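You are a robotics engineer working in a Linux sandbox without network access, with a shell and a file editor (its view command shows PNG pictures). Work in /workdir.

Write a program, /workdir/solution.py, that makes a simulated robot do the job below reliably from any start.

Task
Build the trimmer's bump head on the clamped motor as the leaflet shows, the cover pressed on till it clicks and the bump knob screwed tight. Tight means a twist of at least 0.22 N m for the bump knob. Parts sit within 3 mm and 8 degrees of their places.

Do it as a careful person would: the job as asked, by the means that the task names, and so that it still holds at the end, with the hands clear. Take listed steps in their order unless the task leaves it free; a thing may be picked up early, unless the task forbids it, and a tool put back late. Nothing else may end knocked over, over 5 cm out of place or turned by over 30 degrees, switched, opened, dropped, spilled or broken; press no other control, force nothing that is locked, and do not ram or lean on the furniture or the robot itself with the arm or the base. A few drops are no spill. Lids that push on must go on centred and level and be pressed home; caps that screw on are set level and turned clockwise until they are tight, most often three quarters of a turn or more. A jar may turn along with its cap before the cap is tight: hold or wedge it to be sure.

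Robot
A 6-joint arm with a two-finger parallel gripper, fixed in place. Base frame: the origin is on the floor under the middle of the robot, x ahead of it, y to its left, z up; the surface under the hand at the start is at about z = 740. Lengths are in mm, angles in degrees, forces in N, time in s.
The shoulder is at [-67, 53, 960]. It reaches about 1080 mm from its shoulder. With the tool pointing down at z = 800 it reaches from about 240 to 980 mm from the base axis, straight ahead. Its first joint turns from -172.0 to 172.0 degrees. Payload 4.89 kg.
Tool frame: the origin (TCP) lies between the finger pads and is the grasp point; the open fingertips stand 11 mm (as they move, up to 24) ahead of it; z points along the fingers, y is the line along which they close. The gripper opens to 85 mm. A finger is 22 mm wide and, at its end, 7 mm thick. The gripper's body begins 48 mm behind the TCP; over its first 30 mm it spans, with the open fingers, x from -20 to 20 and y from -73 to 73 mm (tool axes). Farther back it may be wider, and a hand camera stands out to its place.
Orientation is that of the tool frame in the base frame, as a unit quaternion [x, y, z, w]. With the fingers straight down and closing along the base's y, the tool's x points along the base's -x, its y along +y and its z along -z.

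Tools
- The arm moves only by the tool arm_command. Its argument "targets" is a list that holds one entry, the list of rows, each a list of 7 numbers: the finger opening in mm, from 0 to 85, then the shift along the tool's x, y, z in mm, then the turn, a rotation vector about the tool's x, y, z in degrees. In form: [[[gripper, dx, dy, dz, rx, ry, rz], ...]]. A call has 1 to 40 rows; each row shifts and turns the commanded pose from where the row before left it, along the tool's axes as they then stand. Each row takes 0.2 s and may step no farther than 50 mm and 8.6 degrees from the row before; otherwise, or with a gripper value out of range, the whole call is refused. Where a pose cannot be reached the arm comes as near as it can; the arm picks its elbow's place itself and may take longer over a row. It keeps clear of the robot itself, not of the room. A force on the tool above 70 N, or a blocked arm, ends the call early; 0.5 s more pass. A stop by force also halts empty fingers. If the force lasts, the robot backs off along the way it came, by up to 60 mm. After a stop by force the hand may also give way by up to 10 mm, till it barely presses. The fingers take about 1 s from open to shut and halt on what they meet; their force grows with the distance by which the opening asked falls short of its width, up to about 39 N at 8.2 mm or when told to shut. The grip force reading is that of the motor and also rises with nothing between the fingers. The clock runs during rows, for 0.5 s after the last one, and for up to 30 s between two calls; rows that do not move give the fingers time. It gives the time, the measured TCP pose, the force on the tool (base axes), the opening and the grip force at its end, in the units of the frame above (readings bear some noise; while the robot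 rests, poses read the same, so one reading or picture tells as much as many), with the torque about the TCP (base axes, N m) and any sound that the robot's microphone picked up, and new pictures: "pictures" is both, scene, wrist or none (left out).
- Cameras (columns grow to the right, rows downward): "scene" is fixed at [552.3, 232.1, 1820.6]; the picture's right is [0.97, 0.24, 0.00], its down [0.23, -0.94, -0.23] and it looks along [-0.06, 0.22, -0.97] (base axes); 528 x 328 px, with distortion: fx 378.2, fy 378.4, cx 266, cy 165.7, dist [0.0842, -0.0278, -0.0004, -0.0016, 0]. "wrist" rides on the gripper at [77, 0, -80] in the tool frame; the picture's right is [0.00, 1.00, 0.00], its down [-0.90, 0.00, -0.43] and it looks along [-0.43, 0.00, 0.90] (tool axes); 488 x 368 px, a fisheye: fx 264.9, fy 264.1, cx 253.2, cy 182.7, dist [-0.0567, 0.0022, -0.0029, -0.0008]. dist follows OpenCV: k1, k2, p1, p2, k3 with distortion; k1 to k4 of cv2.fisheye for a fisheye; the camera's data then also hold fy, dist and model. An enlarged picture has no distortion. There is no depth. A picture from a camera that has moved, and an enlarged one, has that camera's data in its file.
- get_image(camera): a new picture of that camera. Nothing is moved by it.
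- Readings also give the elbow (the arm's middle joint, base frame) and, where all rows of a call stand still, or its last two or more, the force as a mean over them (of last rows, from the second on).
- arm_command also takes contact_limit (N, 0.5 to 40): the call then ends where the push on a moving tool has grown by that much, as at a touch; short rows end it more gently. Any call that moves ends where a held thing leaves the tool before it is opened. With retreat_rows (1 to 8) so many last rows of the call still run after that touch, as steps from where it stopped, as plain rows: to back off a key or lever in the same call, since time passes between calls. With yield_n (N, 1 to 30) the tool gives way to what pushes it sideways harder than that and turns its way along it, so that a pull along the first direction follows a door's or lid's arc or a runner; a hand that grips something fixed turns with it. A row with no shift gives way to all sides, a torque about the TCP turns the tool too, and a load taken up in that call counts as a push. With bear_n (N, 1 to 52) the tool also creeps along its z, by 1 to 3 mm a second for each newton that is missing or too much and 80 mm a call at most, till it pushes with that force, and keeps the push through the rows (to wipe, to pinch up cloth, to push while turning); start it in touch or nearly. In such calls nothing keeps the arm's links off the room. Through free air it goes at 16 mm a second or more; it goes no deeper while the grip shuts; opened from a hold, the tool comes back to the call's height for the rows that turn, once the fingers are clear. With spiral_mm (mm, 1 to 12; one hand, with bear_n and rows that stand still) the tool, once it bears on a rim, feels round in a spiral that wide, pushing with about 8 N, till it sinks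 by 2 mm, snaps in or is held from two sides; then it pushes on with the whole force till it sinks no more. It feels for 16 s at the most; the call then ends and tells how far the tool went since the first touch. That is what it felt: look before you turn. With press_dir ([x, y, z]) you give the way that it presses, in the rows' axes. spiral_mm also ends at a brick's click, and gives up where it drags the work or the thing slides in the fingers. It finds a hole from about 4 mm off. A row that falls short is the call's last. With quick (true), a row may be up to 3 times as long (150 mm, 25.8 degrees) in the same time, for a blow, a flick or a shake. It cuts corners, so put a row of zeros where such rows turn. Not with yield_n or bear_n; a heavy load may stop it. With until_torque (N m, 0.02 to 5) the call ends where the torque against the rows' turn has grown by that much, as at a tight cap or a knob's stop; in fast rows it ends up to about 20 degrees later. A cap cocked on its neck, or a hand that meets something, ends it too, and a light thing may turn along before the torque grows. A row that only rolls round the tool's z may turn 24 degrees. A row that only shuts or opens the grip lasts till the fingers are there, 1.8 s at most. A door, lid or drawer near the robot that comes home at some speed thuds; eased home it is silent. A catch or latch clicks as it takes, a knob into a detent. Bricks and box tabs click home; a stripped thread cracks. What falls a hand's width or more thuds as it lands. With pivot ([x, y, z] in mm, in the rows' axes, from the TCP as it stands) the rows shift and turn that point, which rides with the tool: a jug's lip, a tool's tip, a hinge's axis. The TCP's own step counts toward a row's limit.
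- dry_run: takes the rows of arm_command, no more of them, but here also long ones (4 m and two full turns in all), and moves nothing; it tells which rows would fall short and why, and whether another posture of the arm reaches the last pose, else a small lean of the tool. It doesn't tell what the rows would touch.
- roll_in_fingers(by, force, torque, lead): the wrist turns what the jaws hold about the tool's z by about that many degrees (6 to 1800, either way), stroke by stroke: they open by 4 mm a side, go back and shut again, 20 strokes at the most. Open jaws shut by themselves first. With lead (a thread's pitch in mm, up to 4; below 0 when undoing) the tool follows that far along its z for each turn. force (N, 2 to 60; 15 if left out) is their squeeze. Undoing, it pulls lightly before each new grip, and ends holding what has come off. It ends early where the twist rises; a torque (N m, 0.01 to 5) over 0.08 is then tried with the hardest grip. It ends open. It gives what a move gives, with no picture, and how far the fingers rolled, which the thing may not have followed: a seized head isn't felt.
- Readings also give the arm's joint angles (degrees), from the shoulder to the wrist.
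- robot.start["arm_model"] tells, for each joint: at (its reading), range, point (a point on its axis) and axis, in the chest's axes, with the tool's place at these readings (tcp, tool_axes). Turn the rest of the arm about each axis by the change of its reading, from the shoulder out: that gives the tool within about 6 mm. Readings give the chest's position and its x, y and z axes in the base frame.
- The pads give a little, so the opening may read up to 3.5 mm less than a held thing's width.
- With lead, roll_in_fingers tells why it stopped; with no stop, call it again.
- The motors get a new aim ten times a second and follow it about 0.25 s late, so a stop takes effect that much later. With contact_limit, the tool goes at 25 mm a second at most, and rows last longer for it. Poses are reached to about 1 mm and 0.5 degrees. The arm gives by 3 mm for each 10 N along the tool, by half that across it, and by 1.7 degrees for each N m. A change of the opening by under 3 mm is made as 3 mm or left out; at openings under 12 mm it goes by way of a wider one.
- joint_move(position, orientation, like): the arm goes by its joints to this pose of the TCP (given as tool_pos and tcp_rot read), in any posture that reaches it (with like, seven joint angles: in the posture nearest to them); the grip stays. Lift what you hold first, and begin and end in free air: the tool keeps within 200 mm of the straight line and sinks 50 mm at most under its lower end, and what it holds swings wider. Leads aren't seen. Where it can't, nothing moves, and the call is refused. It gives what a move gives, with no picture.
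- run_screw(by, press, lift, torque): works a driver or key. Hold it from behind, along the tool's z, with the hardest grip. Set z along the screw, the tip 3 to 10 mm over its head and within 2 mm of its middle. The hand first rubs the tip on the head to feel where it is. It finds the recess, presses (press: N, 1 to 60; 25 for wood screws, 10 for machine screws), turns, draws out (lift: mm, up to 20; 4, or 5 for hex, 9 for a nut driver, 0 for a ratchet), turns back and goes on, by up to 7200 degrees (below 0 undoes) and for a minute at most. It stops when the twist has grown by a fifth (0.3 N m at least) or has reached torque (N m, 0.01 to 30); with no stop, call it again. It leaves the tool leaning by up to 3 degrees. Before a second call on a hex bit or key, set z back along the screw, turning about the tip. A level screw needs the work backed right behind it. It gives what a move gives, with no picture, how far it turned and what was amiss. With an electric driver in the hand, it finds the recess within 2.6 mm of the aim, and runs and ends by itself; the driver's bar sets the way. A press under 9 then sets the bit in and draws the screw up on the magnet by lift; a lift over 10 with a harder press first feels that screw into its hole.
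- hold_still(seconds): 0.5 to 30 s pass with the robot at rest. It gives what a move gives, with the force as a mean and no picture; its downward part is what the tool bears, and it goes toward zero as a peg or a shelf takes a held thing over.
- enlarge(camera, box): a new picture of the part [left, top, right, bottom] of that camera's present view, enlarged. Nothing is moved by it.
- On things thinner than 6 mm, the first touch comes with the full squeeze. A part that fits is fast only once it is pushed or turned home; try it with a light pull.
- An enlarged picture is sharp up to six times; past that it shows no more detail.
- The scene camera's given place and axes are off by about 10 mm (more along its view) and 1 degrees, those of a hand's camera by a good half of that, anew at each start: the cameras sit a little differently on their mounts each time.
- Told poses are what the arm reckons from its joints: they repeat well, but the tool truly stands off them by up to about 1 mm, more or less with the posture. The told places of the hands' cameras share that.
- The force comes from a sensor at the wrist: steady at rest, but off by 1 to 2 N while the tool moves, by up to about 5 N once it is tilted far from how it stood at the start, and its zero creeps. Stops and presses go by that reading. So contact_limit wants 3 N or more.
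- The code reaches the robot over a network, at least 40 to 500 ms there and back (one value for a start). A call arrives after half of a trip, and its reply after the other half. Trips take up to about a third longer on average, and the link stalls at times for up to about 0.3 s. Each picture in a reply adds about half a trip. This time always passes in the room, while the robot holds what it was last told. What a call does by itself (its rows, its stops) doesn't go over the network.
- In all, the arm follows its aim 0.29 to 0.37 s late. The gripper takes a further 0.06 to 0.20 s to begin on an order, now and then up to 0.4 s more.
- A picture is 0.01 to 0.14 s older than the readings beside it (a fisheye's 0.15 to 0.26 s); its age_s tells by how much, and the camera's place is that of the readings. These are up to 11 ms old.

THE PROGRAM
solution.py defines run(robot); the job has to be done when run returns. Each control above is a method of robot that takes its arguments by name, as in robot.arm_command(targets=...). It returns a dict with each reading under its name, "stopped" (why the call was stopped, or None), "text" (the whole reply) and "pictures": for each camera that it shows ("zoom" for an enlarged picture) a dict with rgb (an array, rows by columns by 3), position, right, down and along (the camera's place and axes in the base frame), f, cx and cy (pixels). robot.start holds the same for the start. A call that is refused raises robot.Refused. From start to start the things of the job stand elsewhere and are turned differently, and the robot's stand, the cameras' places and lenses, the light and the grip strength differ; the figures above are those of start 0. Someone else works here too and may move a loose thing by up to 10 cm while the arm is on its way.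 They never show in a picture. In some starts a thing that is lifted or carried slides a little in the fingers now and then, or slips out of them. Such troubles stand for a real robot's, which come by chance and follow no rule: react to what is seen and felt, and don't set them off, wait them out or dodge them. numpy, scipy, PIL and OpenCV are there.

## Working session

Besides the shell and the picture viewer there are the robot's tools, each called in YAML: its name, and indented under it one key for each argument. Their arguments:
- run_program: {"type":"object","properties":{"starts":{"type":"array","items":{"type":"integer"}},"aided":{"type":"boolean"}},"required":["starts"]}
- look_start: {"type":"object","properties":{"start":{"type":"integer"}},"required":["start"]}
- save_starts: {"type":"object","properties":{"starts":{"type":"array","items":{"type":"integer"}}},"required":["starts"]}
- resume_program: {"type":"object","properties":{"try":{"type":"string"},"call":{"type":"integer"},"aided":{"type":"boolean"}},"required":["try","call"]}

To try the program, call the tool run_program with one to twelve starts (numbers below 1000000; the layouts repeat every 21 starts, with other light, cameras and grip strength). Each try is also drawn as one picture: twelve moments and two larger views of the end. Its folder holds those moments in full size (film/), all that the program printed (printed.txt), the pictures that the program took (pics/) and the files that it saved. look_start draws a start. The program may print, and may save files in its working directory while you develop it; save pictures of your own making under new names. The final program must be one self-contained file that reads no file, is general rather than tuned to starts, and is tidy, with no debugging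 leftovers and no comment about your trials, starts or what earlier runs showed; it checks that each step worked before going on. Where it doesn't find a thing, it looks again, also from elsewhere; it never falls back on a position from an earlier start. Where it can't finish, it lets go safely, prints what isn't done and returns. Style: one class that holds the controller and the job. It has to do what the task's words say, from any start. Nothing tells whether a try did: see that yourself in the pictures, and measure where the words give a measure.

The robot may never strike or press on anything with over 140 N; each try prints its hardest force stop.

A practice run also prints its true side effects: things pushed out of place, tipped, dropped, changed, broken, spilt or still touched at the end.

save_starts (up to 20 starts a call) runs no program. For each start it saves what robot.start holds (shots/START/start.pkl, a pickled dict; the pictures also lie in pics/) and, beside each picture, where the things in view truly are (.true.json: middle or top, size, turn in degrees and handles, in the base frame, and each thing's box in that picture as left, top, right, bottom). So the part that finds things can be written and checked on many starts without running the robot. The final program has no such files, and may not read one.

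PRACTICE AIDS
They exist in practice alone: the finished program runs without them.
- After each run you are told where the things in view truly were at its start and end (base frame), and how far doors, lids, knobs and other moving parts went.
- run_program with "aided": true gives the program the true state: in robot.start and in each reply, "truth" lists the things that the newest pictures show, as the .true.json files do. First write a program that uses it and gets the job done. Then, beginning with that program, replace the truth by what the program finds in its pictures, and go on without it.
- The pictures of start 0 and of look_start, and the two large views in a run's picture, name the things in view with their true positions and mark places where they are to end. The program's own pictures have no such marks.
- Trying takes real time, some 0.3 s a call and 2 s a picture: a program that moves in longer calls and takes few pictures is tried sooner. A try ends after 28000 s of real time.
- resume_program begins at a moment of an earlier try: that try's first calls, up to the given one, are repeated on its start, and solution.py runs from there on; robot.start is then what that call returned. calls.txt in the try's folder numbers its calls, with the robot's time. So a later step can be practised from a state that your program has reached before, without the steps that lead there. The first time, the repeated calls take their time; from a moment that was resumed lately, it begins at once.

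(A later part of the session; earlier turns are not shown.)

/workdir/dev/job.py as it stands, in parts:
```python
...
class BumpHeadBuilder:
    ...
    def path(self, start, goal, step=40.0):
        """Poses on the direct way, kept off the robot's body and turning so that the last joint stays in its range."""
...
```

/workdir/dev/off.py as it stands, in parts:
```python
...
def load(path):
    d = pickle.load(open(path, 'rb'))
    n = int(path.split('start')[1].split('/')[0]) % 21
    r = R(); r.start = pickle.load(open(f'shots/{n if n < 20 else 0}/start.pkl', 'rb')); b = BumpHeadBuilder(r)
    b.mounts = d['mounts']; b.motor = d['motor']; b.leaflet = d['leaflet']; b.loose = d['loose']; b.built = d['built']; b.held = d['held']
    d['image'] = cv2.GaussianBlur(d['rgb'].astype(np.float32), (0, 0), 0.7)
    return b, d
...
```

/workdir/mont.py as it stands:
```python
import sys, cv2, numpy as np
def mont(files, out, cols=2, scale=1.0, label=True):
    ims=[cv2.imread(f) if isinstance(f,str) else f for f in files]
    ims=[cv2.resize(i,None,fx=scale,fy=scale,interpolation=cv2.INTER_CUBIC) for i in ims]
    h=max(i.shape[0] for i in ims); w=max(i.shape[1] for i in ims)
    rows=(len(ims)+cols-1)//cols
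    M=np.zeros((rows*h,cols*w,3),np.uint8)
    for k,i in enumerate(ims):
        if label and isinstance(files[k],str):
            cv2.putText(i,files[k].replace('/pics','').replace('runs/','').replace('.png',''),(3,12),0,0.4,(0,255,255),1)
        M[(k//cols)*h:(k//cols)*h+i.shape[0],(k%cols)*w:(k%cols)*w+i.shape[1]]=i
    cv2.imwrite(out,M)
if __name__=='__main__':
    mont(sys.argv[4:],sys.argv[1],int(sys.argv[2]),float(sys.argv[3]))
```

```bash
cd /workdir; for n in 42 43 44 45 46 47 48 49 50 51; do echo -n "$n: "; grep -E ' install ' runs/017_start$n/log.txt | awk '{printf "%s %s, ", $4, $2}'; echo; grep 'motor q' runs/017_start$n/log.txt | cut -c1-140; done; grep -v 'spot take_stock' runs/017_start44/log.txt | cut -c1-200 | head -70
```

```text
42: housing #92, eyelet #131, eyelet #426, spring #490, collar #735, 
  51.1 #51  motor q 0.83 19 mount [-4.2 3.6 2.0 | 0.2 0.2 0.6] at [653.6 441.3 739.4 | 0.0 0.0 -44.7] | z 875.4 gap 85.2
43: housing #86, eyelet #154, eyelet #189, spring #288, collar #321, spool #396, cover #433, knob #561, 
  60.0 #51  motor q 0.88 19 mount [-3.9 5.3 -3.7 | 0.2 0.2 1.0] at [618.7 547.8 739.5 | 0.0 0.0 -45.3] | z 875.0 gap 85.1
44: housing #88, eyelet #323, eyelet #360, spring #414, collar #607, spool #637, cover #673, knob #2479, 
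  73.4 #51  motor q 0.88 19 mount [4.3 -0.1 2.0 | -0.8 -0.5 0.2] at [689.3 479.0 739.1 | 0.0 0.0 -45.3] | z 875.9 gap 85.3
45: housing #82, eyelet #121, eyelet #161, spring #196, collar #384, 
  48.2 #51  motor q 0.84 19 mount [-4.6 -0.3 13.7 | 0.1 -0.3 -0.1] at [654.4 441.7 740.0 | 0.0 0.0 -44.7] | z 877.3 gap 85.2
46: housing #86, eyelet #493, eyelet #1177, spring #1321, collar #1453, spool #1479, cover #1516, 
  44.9 #51  motor q 0.89 19 mount [0.4 -2.5 -1.1 | 0.5 -0.1 -0.3] at [654.7 370.7 740.4 | 0.0 0.0 -45.2] | z 877.2 gap 85.3
47: housing #87, eyelet #121, eyelet #455, spring #486, collar #517, spool #544, cover #582, knob #726, 
  51.0 #50  motor q 0.88 19 mount [-0.1 0.8 -4.9 | 0.0 -0.1 -0.1] at [618.1 546.6 739.3 | 0.0 0.0 -44.9] | z 876.6 gap 85.3
48: housing #85, eyelet #1515, eyelet #2696, spring #2728, collar #3496, spool #3531, cover #3570, knob #3714, 
  42.5 #51  motor q 0.84 19 mount [-0.1 -0.4 13.1 | 0.1 -0.6 -0.0] at [442.5 -511.9 739.9 | -0.0 -0.0 -135.3] | z 877.3 gap 85.1
49: housing #81, eyelet #599, eyelet #624, spring #655, collar #687, spool #714, cover #748, knob #868, 
  60.3 #51  motor q 0.85 19 mount [-3.0 4.5 9.3 | -0.3 -0.2 0.2] at [654.8 513.2 739.6 | 0.0 0.0 -44.9] | z 876.1 gap 85.3
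50: housing #85, eyelet #518, eyelet #1041, spring #1232, 
  43.4 #51  motor q 0.75 19 mount [-1.7 -5.6 -3.0 | -0.1 0.1 -0.1] at [690.2 477.2 739.6 | 0.0 0.0 -44.8] | z 876.4 gap 85.3
51: housing #84, eyelet #117, eyelet #1029, spring #1054, collar #1097, spool #1125, cover #1164, knob #1279, 
  44.1 #51  motor q 0.85 19 mount [0.8 -1.8 -8.8 | -0.3 -0.3 -0.2] at [583.5 513.1 739.2 | 0.0 0.0 -44.8] | z 876.6 gap 85.1
   5.2 #18  leaflet [24.5 268.0 0.0 | 0.0 0.0 -4.5] | z 1040.3 gap 85.3
  73.4 #51  motor q 0.88 19 mount [4.3 -0.1 2.0 | -0.8 -0.5 0.2] at [689.3 479.0 739.1 | 0.0 0.0 -45.3] | z 875.9 gap 85.3
  73.4 #51  leaflet [28.2 264.3 0.0 | 0.0 0.0 -6.0] | z 875.9 gap 85.3
 100.1 #56        spot sight housing v21 m 1.47 [553.2 591.8 740.0 | 0.0 0.0 149.4] off 0.8 true-est [-0.2, -1.8, 0.0] tilt 0 yaw -31.0 | z 834.1 gap 20.3
 103.2 #58        spot sight housing v22 m 1.46 [553.4 591.7 740.0 | 0.0 0.0 149.6] off 0.2 true-est [-0.4, -1.7, 0.0] tilt 0 yaw -31.0 | z 810.1 gap 20.3
 120.7 #69        measure_held housing v23 q 0.96 n 3 moved [0.0 1.0 1.1 | -0.0 0.1 0.5] true-est [-0.6, -1.8, 1.6] tilt 0 yaw -31.0 | z 811.6 gap 5.2
 125.6 #72        measure_held housing v24 q 0.96 n 3 moved [0.5 -0.0 0.7 | -0.1 0.2 0.3] true-est [-0.6, -1.5, 1.9] tilt 0 yaw -45.0 | z 918.8 gap 5.2
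      #81 ['stopped in row 25: touch'] [689.2, 433.2, 836.8] F [-0.4, -0.6, 0.2] gap 5.2
 151.5 #82      measure_held housing v25 q 0.92 n 3 moved [-0.5 0.1 -0.4 | 0.0 -0.3 -0.4] true-est [-0.9, -1.7, 1.2] tilt 1 yaw -45.0 | z 836.8 gap 5.2
 151.5 #82    lowered housing True [0.1 -1.1 -0.3 | -0.7 -0.2 0.4] | z 836.8 gap 5.2
 163.1 #88      inspect housing v26 q 0.98 n 3 moved [-0.5 0.8 -0.4 | 0.1 0.1 -0.0] true-est [0.5, -2.0, 1.3] tilt 0 yaw -45.0 | z 908.8 gap 85.3
 163.1 #88  install housing -> None | z 908.8 gap 85.3
 163.1 #88      grip eyelet twist 140 lean 14 room 21.6 proper True | z 908.8 gap 85.3
 173.1 #92        spot sight eyelet v27 m 1.67 [841.4 501.2 740.0 | 0.0 0.0 80.9] off 0.7 true-est [0.6, -2.2, -0.2] tilt 0 yaw -98.0 | z 835.5 gap 23.5
 173.1 #92      grip eyelet twist 138 lean 14 room 21.6 proper True | z 835.5 gap 23.5
 177.2 #94        spot sight eyelet v28 m 1.49 [841.7 501.0 740.0 | 0.0 0.0 81.4] off 0.4 true-est [0.3, -2.0, -0.2] tilt 0 yaw -98.0 | z 792.2 gap 23.5
 188.7 #101        measure_held eyelet v29 q 0.22 n 1 moved [-0.9 -0.0 0.4 | -0.0 0.1 -0.0] true-est [1.1, -0.8, 1.1] tilt 0 yaw -99.0 | z 797.3 gap 11.9
 188.7 #101        measure_held eyelet v29 q 0.38 n 36 moved [-0.4 -0.0 -2.8 | 0.0 7.1 0.0] true-est [-1.5, -0.4, -2.8] tilt 0 yaw -99.0 | z 797.3 gap 11.9
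 198.3 #105        measure_held eyelet v30 q 0.43 n 1 moved [0.1 0.0 -0.1 | 0.0 1.3 -0.0] true-est [2.7, 1.3, -2.5] tilt 7 yaw 134.0 | z 868.4 gap 11.9
      #107 ['stopped in row 20: touch'] [723.1, 450.1, 841.7] F [-0.8, 0.4, 1.2] gap 11.9
      #110 ['stopped in row 6: touch'] [723.2, 450.2, 841.8] F [-1.2, 0.8, 1.2] gap 11.9
      #119 ['stopped in row 7: touch'] [723.5, 450.7, 841.6] F [-3.1, 1.5, 1.3] gap 11.9
      #127 ['stopped in row 7: touch'] [723.7, 450.8, 841.9] F [-0.9, 0.3, 1.2] gap 11.9
      #135 ['stopped in row 7: touch'] [723.3, 450.4, 841.7] F [-1.0, -0.1, 1.6] gap 11.9
      #138 ['stopped in row 7: touch'] [722.9, 450.0, 841.6] F [-0.7, -0.1, 1.1] gap 11.9
      #141 ['stopped in row 6: touch'] [723.1, 449.8, 841.8] F [-1.7, 0.7, 1.0] gap 11.9
      #145 ['stopped in row 6: touch'] [723.0, 449.7, 841.4] F [-2.4, 1.7, 1.8] gap 11.9
      #149 ['stopped in row 6: touch'] [724.4, 450.7, 842.7] F [-3.7, 2.2, 0.6] gap 11.9
      #154 ['stopped in row 7: touch'] [724.0, 451.7, 841.8] F [-1.3, 0.4, 1.4] gap 11.9
      #159 ['stopped in row 6: touch'] [723.9, 451.5, 841.7] F [-0.7, -0.2, 1.7] gap 11.9
      #166 ['stopped in row 6: touch'] [722.8, 450.5, 841.6] F [-0.6, -0.2, 1.0] gap 11.9
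      #175 ['stopped in row 6: touch'] [722.4, 449.8, 841.6] F [-0.9, 0.3, 1.4] gap 11.9
      #184 ['stopped in row 6: touch'] [722.2, 448.9, 841.9] F [-0.6, -0.3, 1.2] gap 11.9
      #193 ['stopped in row 6: touch'] [722.8, 449.0, 841.5] F [-3.2, 2.2, 1.2] gap 11.9
      #200 ['stopped in row 5: touch'] [724.0, 449.5, 842.7] F [-6.5, 3.6, 0.8] gap 11.9
 354.9 #200    lowered eyelet False [0.5 -0.0 13.4 | -0.1 0.1 -0.1] | z 842.7 gap 11.9
 359.9 #203        measure_held eyelet v31 q 0.39 n 1 moved [-0.4 -0.0 0.2 | -0.0 -0.3 -0.0] true-est [2.2, 0.3, -1.8] tilt 8 yaw 135.0 | z 868.0 gap 11.9
      #206 ['stopped in row 21: touch'] [722.6, 449.7, 841.5] F [-1.0, 0.4, 1.3] gap 11.9
      #214 ['stopped in row 6: touch'] [723.2, 449.9, 841.6] F [-1.5, 0.7, 1.7] gap 11.9
      #219 ['stopped in row 6: touch'] [723.5, 450.2, 841.4] F [-3.2, 1.6, 0.7] gap 11.9
      #225 ['stopped in row 7: touch'] [723.3, 450.4, 841.6] F [-1.0, 0.4, 1.3] gap 11.9
      #233 ['stopped in row 7: touch'] [723.3, 450.5, 841.7] F [-0.7, -0.3, 1.9] gap 11.9
      #239 ['stopped in row 7: touch'] [722.7, 449.4, 842.0] F [-0.7, 0.1, 0.9] gap 11.9
      #242 ['stopped in row 7: touch'] [722.6, 449.6, 841.7] F [-0.9, 0.5, 0.5] gap 11.9
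      #246 ['stopped in row 6: touch'] [723.4, 449.5, 842.2] F [-3.0, 1.7, 0.3] gap 11.9
      #250 ['stopped in row 5: touch'] [724.5, 450.0, 845.5] F [-3.4, 1.8, -0.1] gap 11.9
      #256 ['stopped in row 10: touch'] [723.9, 451.2, 841.7] F [-1.1, 0.7, 1.4] gap 11.9
      #260 ['stopped in row 8: touch'] [723.4, 450.7, 841.7] F [-0.5, -0.2, 2.0] gap 11.9
      #265 ['stopped in row 6: touch'] [722.8, 450.7, 841.7] F [-0.5, -0.7, 1.4] gap 11.9
      #268 ['stopped in row 6: touch'] [722.0, 449.7, 841.7] F [-0.5, -0.1, 0.9] gap 11.9
      #274 ['stopped in row 6: touch'] [722.4, 449.1, 842.0] F [-0.5, 0.8, 1.0] gap 11.9
      #279 ['stopped in row 7: touch'] [722.6, 449.1, 841.8] F [-2.7, 2.1, 1.0] gap 11.9
      #286 ['stopped in row 6: touch'] [723.8, 449.7, 842.5] F [-5.5, 3.5, 0.4] gap 11.9
 500.0 #286    lowered eyelet False [0.3 0.4 13.0 | 0.0 -0.0 -0.2] | z 842.5 gap 11.9
      #291 ['stopped in row 17: touch'] [578.3, 396.6, 773.3] F [-0.5, -0.3, 1.0] gap 11.9
 517.7 #293    set_down -> None | z 823.0 gap 16.8
 525.2 #298        spot sight eyelet v32 m 1.79 [803.5 368.5 740.0 | 0.0 0.0 126.2] off 0.7 true-est [0.5, -1.5, -0.2] tilt 0 yaw 127.0 | z 834.4 gap 23.5
 529.1 #300        spot sight eyelet v33 m 1.65 [803.5 368.7 740.0 | 0.0 0.0 126.0] off 0.2 true-est [0.5, -1.7, -0.2] tilt 0 yaw 127.0 | z 790.8 gap 23.5
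 537.7 #305        measure_held eyelet v34 q 0.34 n 1 moved [-0.4 -0.0 0.8 | -0.0 -0.2 0.0] true-est [-0.5, -1.0, 0.9] tilt 0 yaw 126.0 | z 796.4 gap 11.9
 537.7 #305        measure_held eyelet v34 q 0.38 n 36 moved [1.5 -0.0 -3.2 | 0.0 4.6 -0.0] true-est [2.6, 1.2, -3.3] tilt 0 yaw 126.0 | z 796.4 gap 11.9
 544.4 #309        measure_held eyelet v35 q 0.40 n 1 moved [-0.1 0.0 -0.2 | -0.0 -0.0 0.0] true-est [-0.9, -1.2, 0.7] tilt 0 yaw 135.0 | z 871.4 gap 11.9
      #317 ['stopped in row 29: touch'] [721.6, 446.9, 832.6] F [0.8, -1.2, 1.4] gap 11.9
 561.9 #318      measure_held eyelet v36 q 0.30 n 1 moved [-0.0 0.0 -0.6 | 0.0 0.2 0.0] true-est [-0.6, -0.9, 0.8] tilt 0 yaw 134.0 | z 832.6 gap 11.9
 561.9 #318    lowered eyelet True [-0.8 0.5 0.8 | 0.3 -0.0 -0.2] | z 832.6 gap 11.9
 571.1 #323      inspect eyelet v37 q 0.76 n 3 moved [-0.3 0.2 0.2 | -0.2 0.3 -0.4] true-est [-0.4, -2.1, 1.4] tilt 0 yaw 134.0 | z 909.7 gap 85.3
 571.1 #323  install eyelet -> None | z 909.7 gap 85.3
 578.4 #327        spot sight eyelet v38 m 1.84 [579.6 397.9 739.1 | 0.0 0.0 129.1] off 4.9 true-est [-0.6, -1.9, 0.7] tilt 0 yaw 130.0 | z 833.6 gap 23.5
 582.3 #329        spot sight eyelet v39 m 0.37 [589.8 397.8 739.1 | 0.0 0.0 129.2] off 10.2 true-est [52.2, -37.8, 0.7] tilt 0 yaw 146.0 | z 789.4 gap 23.5
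 582.3 #329      sight -> False | z 789.4 gap 23.5
 582.3 #329    pick -> False | z 789.4 gap 23.5
```

```bash
cd /workdir; cat > dev/raw.py <<'EOF'
import sys, pickle, cv2, numpy as np
sys.path.insert(0,'.')
from mont import mont
ims=[]
for a in sys.argv[3:]:
    run,k=a.split(':')
    import glob
    p=sorted(glob.glob('runs/*_start%s'%run))[-1] if '_' not in run else 'runs/'+run
    f=glob.glob('%s/fit_%03d_*'%(p,int(k)))
    d=pickle.load(open('%s/view_%03d.pkl'%(p,int(k)),'rb'))
    raw=(255*(d['rgb'][...,::-1]/255)**0.75).astype(np.uint8).copy()
    if 'r' in sys.argv[2]: cv2.putText(raw,a,(3,14),0,0.5,(0,255,255),1); ims.append(raw)
    if 'f' in sys.argv[2] and f: im=cv2.imread(f[-1]); cv2.putText(im,a+' '+f[-1].split('/')[-1][8:-4],(3,14),0,0.5,(0,255,255),1); ims.append(im)
mont(ims,'v/a.png',int(sys.argv[1]))
EOF
python3 dev/raw.py 4 rf 44:28 44:29 44:34 44:35 44:36 44:33
```

```text
(no output)
```

View /workdir/v/a.png

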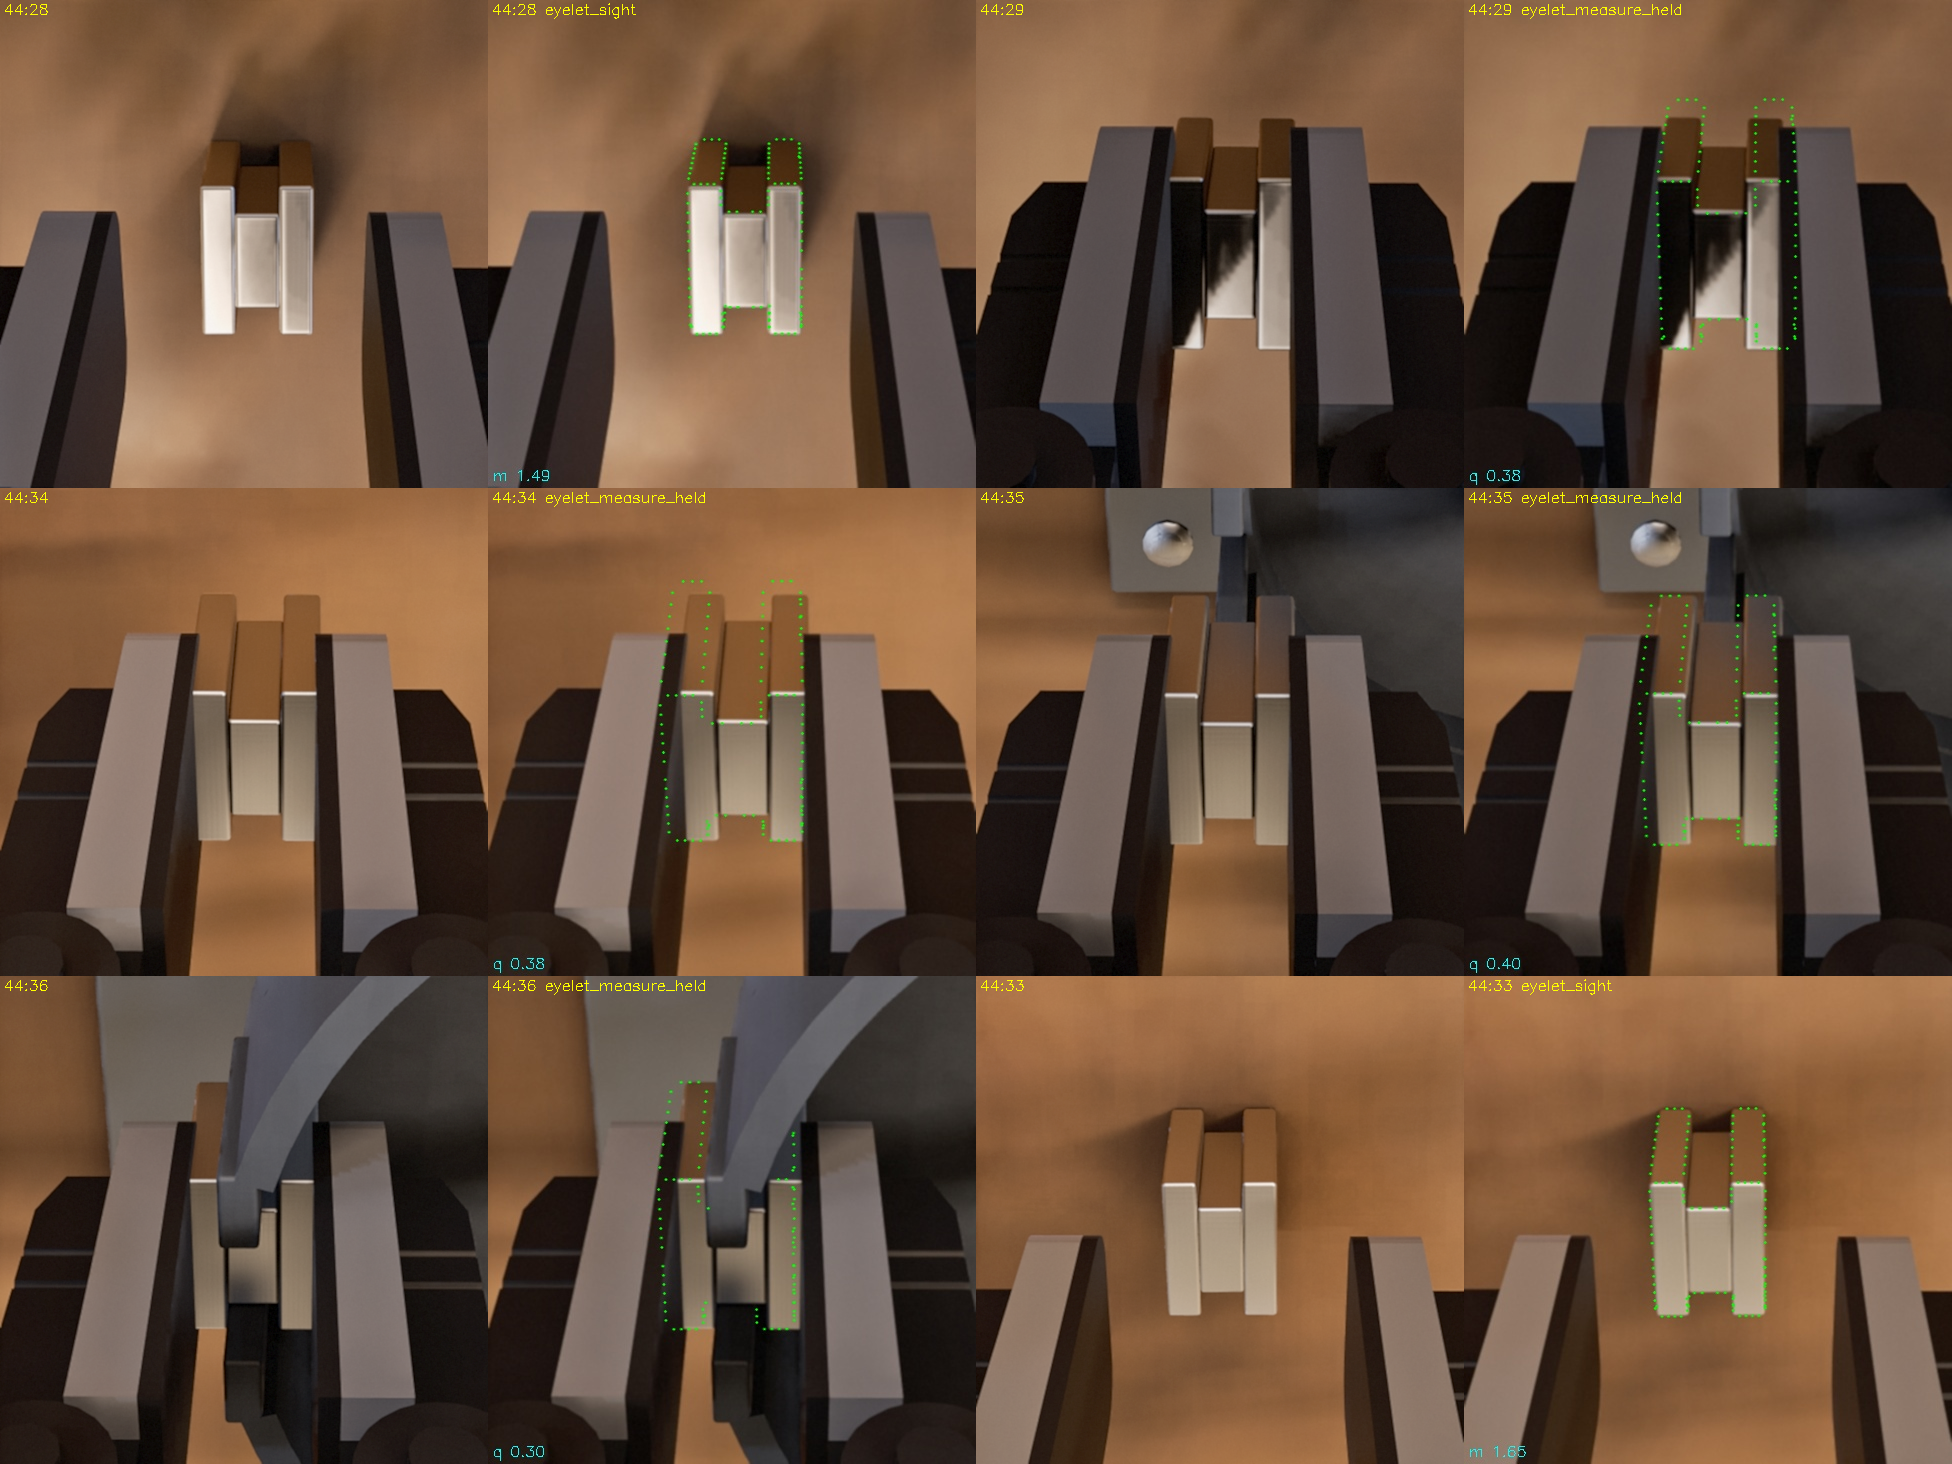

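```bash
cd /workdir; f() { grep -v 'spot take_stock' runs/017_start$1/log.txt | awk -v a=$2 -v b=$3 '{match($0,/#[0-9]+/); n=substr($0,RSTART+1,RLENGTH-1)+0; if(n>=a&&n<=b) print}' | cut -c1-190 | sed 's/stopped in row/r/; s/  */ /g'; }; echo 44 collar; f 44 415 500 | head -16; echo 44 knob; f 44 674 780 | head -22; echo 49; f 49 688 715; echo 45;  f 45 122 161
```

```text
44 collar
 745.6 #418 spot sight collar v53 m 1.85 [702.1 594.1 740.0 | 0.0 0.0 0.0] off 0.6 true-est [-0.1, -2.1, 0.0] tilt 0 yaw -145.0 | z 834.1 gap 35.7
 745.6 #418 grip collar twist -3 lean 0 room 6.9 proper True | z 834.1 gap 35.7
 757.7 #422 spot sight collar v54 m 1.78 [701.3 593.6 740.0 | 0.0 0.0 0.0] off 0.9 true-est [0.7, -1.6, 0.0] tilt 0 yaw -145.0 | z 782.3 gap 35.7
 769.0 #429 measure_held collar v55 q 0.26 n 1 moved [-0.8 0.0 1.3 | -0.0 0.0 0.0] true-est [0.2, -1.5, 1.0] tilt 0 yaw -145.0 | z 789.5 gap 23.5
 769.0 #429 measure_held collar v55 q 0.42 n 36 moved [-3.4 0.0 6.2 | 0.0 -4.2 -0.0] true-est [-3.0, -4.1, 5.8] tilt 0 yaw -145.0 | z 789.5 gap 23.5
 774.2 #432 measure_held collar v56 q 0.36 n 1 moved [-0.0 -0.0 0.0 | -0.0 0.8 0.0] true-est [-3.6, -3.7, 6.6] tilt 4 yaw -150.0 | z 902.1 gap 23.5
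 #440 ['r 13: touch'] [686.6, 477.1, 882.4] F [-0.1, 0.1, 0.2] gap 23.5
 #447 ['r 6: touch'] [686.7, 477.1, 882.6] F [-0.3, -0.3, 0.7] gap 23.5
 #455 ['r 7: touch'] [687.4, 477.4, 882.5] F [0.0, 0.0, 0.2] gap 23.5
 #458 ['r 6: touch'] [687.2, 477.9, 882.4] F [-0.2, -0.3, 0.8] gap 23.5
 #463 ['r 6: touch'] [686.5, 478.0, 882.6] F [0.0, -0.2, 0.3] gap 23.5
 #469 ['r 7: touch'] [686.1, 477.3, 882.5] F [0.0, 0.0, 0.6] gap 23.5
 #472 ['r 6: touch'] [686.6, 476.5, 882.6] F [-0.3, -0.1, 0.1] gap 23.5
 #481 ['r 6: touch'] [687.8, 477.1, 882.4] F [-0.3, -0.8, 0.1] gap 23.5
 #487 ['r 25: touch'] [689.0, 477.3, 861.3] F [-0.5, -0.6, 0.2] gap 23.5
 #496 ['r 5: touch'] [688.2, 477.4, 862.2] F [1.2, 0.1, -1.2] gap 23.2
44 knob
1208.0 #677 spot sight knob v73 m 1.41 [827.1 299.0 740.0 | 0.0 0.0 0.0] off 1.0 true-est [-0.1, -2.0, 0.5] tilt 0 yaw 97.0 | z 830.7 gap 58.3
1211.4 #679 spot sight knob v74 m 1.12 [827.0 298.7 740.0 | 0.0 0.0 0.0] off 0.3 true-est [0.0, -1.7, 0.5] tilt 0 yaw 97.0 | z 796.8 gap 58.3
1222.9 #685 measure_held knob v75 q 0.25 n 1 moved [-0.0 0.0 0.6 | -0.0 0.2 -0.0] true-est [-0.1, -1.3, 0.5] tilt 0 yaw 97.0 | z 790.4 gap 46.7
1222.9 #685 measure_held knob v75 q 0.45 n 36 moved [-2.4 0.0 3.7 | -0.0 -1.5 0.0] true-est [-2.7, -2.2, 3.6] tilt 0 yaw 97.0 | z 790.4 gap 46.7
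1228.9 #688 measure_held knob v76 q 0.42 n 1 moved [-0.3 0.0 0.1 | 0.0 -0.2 0.0] true-est [-2.6, -2.8, 4.2] tilt 2 yaw 112.0 | z 899.0 gap 46.7
 #693 ['r 12: touch'] [687.1, 477.1, 882.8] F [-0.6, -0.6, 0.5] gap 46.7
 #698 ['r 6: touch'] [686.9, 477.2, 882.7] F [-0.7, -0.7, 0.3] gap 46.7
 #707 ['r 7: touch'] [688.4, 478.3, 881.3] F [0.7, -1.1, 0.1] gap 46.7
 #711 ['r 6: touch'] [688.5, 477.9, 881.6] F [0.5, -0.7, 0.0] gap 46.7
 #720 ['r 7: touch'] [687.6, 477.7, 882.0] F [1.7, 0.1, 0.8] gap 46.7
 #724 ['r 7: touch'] [686.0, 477.4, 882.9] F [-0.2, -1.4, 0.4] gap 46.7
 #728 ['r 7: touch'] [686.3, 475.8, 882.8] F [-0.5, -0.6, 0.2] gap 46.7
 #737 ['r 7: touch'] [688.6, 477.7, 881.4] F [0.9, 0.1, 0.8] gap 46.7
 #741 ['r 12: touch'] [689.1, 478.1, 874.2] F [2.4, 1.2, -0.5] gap 46.7
1317.9 #742 measure_held knob v77 q 0.47 n 1 moved [0.3 0.0 0.1 | -0.0 -1.5 0.0] true-est [-2.7, -2.9, 4.0] tilt 0 yaw 112.0 | z 874.2 gap 46.7
1317.9 #742 lowered knob False [2.8 0.3 4.4 | 0.5 -1.7 0.4] | z 874.2 gap 46.7
1322.3 #745 measure_held knob v78 q 0.42 n 1 moved [-0.4 -0.0 0.8 | 0.0 -0.0 0.0] true-est [-2.8, -2.3, 4.4] tilt 1 yaw 112.0 | z 900.7 gap 46.7
 #753 ['r 12: touch'] [687.2, 477.7, 883.2] F [-0.4, -1.2, 0.3] gap 46.7
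 #762 ['r 6: touch'] [686.9, 477.6, 882.9] F [-0.6, -1.2, 1.0] gap 46.7
 #771 ['r 8: touch'] [688.9, 478.0, 881.8] F [0.2, -1.5, 0.4] gap 46.7
 #774 ['r 5: touch'] [687.2, 477.7, 883.0] F [-0.3, -1.4, 0.8] gap 46.7
49
 979.4 #691 spot sight spool v56 m 1.50 [860.3 498.8 740.0 | 0.0 0.0 0.0] off 0.9 true-est [-1.3, -0.8, 0.0] tilt 0 yaw -41.0 | z 834.0 gap 52.4
 979.4 #691 grip spool twist -2 lean -14 room 46.7 proper True | z 834.0 gap 52.4
 981.4 #693 spot sight spool v57 m 1.38 [860.2 498.7 740.0 | 0.0 0.0 0.0] off 0.2 true-est [-1.2, -0.7, 0.0] tilt 0 yaw -41.0 | z 819.9 gap 52.4
 996.8 #704 measure_held spool v58 q 0.35 n 1 moved [-0.1 0.0 -0.4 | -0.0 0.7 -0.0] true-est [-0.1, -1.0, -14.9] tilt 0 yaw -39.0 | z 815.8 gap 37.7
 996.8 #704 measure_held spool v58 q 0.40 n 36 moved [-0.3 0.0 -2.4 | -0.0 8.1 -0.0] true-est [3.3, 1.0, -16.7] tilt 0 yaw -39.0 | z 815.8 gap 37.7
 #706 ['r 6: the held thing left the tool'] [651.7, 509.6, 921.6] F [0.1, 0.7, -1.2] gap 0.0
1007.0 #710 inspect spool v59 q 0.31 n 1 moved [0.2 -0.3 0.2 | -0.2 -0.3 -0.0] true-est [80.4, 176.0, -54.8] tilt 0 yaw 69.0 | z 919.4 gap 85.3
1010.1 #712 inspect spool v60 q 0.32 n 1 moved [0.6 0.1 0.2 | -0.1 -0.1 0.0] true-est [79.7, 176.1, -54.8] tilt 0 yaw 69.0 | z 919.7 gap 85.3
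1015.1 #714 inspect spool v61 q 0.36 n 1 moved [0.0 0.1 0.0 | 0.3 -0.1 0.0] true-est [80.3, 175.8, -54.6] tilt 0 yaw 69.0 | z 919.3 gap 85.3
1015.1 #714 install spool -> None | z 919.3 gap 85.3
1015.1 #714 grip cover twist 3 lean -7 room 73.0 proper True | z 919.3 gap 85.3
45
 181.3 #125 spot sight eyelet v35 m 1.82 [664.0 552.6 740.0 | 0.0 0.0 112.2] off 0.9 true-est [-1.0, 0.4, -0.2] tilt 0 yaw -68.0 | z 834.9 gap 23.5
 181.3 #125 grip eyelet twist -20 lean 7 room 7.5 proper True | z 834.9 gap 23.5
 184.3 #127 spot sight eyelet v36 m 1.75 [664.0 552.5 740.0 | 0.0 0.0 112.3] off 0.1 true-est [-1.0, 0.5, -0.2] tilt 0 yaw -68.0 | z 791.1 gap 23.5
 193.0 #134 measure_held eyelet v37 q 0.59 n 1 moved [-0.6 0.0 0.3 | 0.0 0.4 0.0] true-est [-1.1, -0.0, 0.4] tilt 0 yaw -68.0 | z 796.8 gap 12.0
 197.6 #138 measure_held eyelet v38 q 0.35 n 1 moved [0.2 -0.0 -0.3 | -0.0 -0.2 -0.0] true-est [-0.4, -0.7, -0.2] tilt 1 yaw -44.0 | z 872.1 gap 12.0
 197.6 #138 measure_held eyelet v38 q 0.52 n 36 moved [-3.7 -0.0 7.0 | -0.0 -8.5 -0.0] true-est [-4.9, -5.2, 7.5] tilt 1 yaw -44.0 | z 872.1 gap 12.0
 #146 ['r 26: touch'] [622.0, 474.0, 846.2] F [-0.8, 0.1, 0.7] gap 12.0
 #155 ['r 10: touch'] [623.3, 473.0, 842.7] F [0.2, -1.0, 0.2] gap 12.0
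 222.6 #156 measure_held eyelet v39 q 0.67 n 1 moved [-0.0 -0.0 -0.5 | 0.0 0.6 -0.0] true-est [-3.6, -4.1, 8.8] tilt 8 yaw -45.0 | z 842.7 gap 12.0
 222.6 #156 lowered eyelet True [-1.0 0.1 3.0 | 0.5 0.3 -0.0] | z 842.7 gap 12.0
 230.1 #161 inspect eyelet v40 q 0.40 n 3 moved [0.1 -0.5 -0.3 | 0.2 0.0 -0.4] true-est [7.4, -8.4, -5.9] tilt 0 yaw -27.0 | z 910.2 gap 84.7
 230.1 #161 install eyelet -> None | z 910.2 gap 84.7
 230.1 #161 grip spring twist -4 lean -14 room 25.2 proper True | z 910.2 gap 84.7
```

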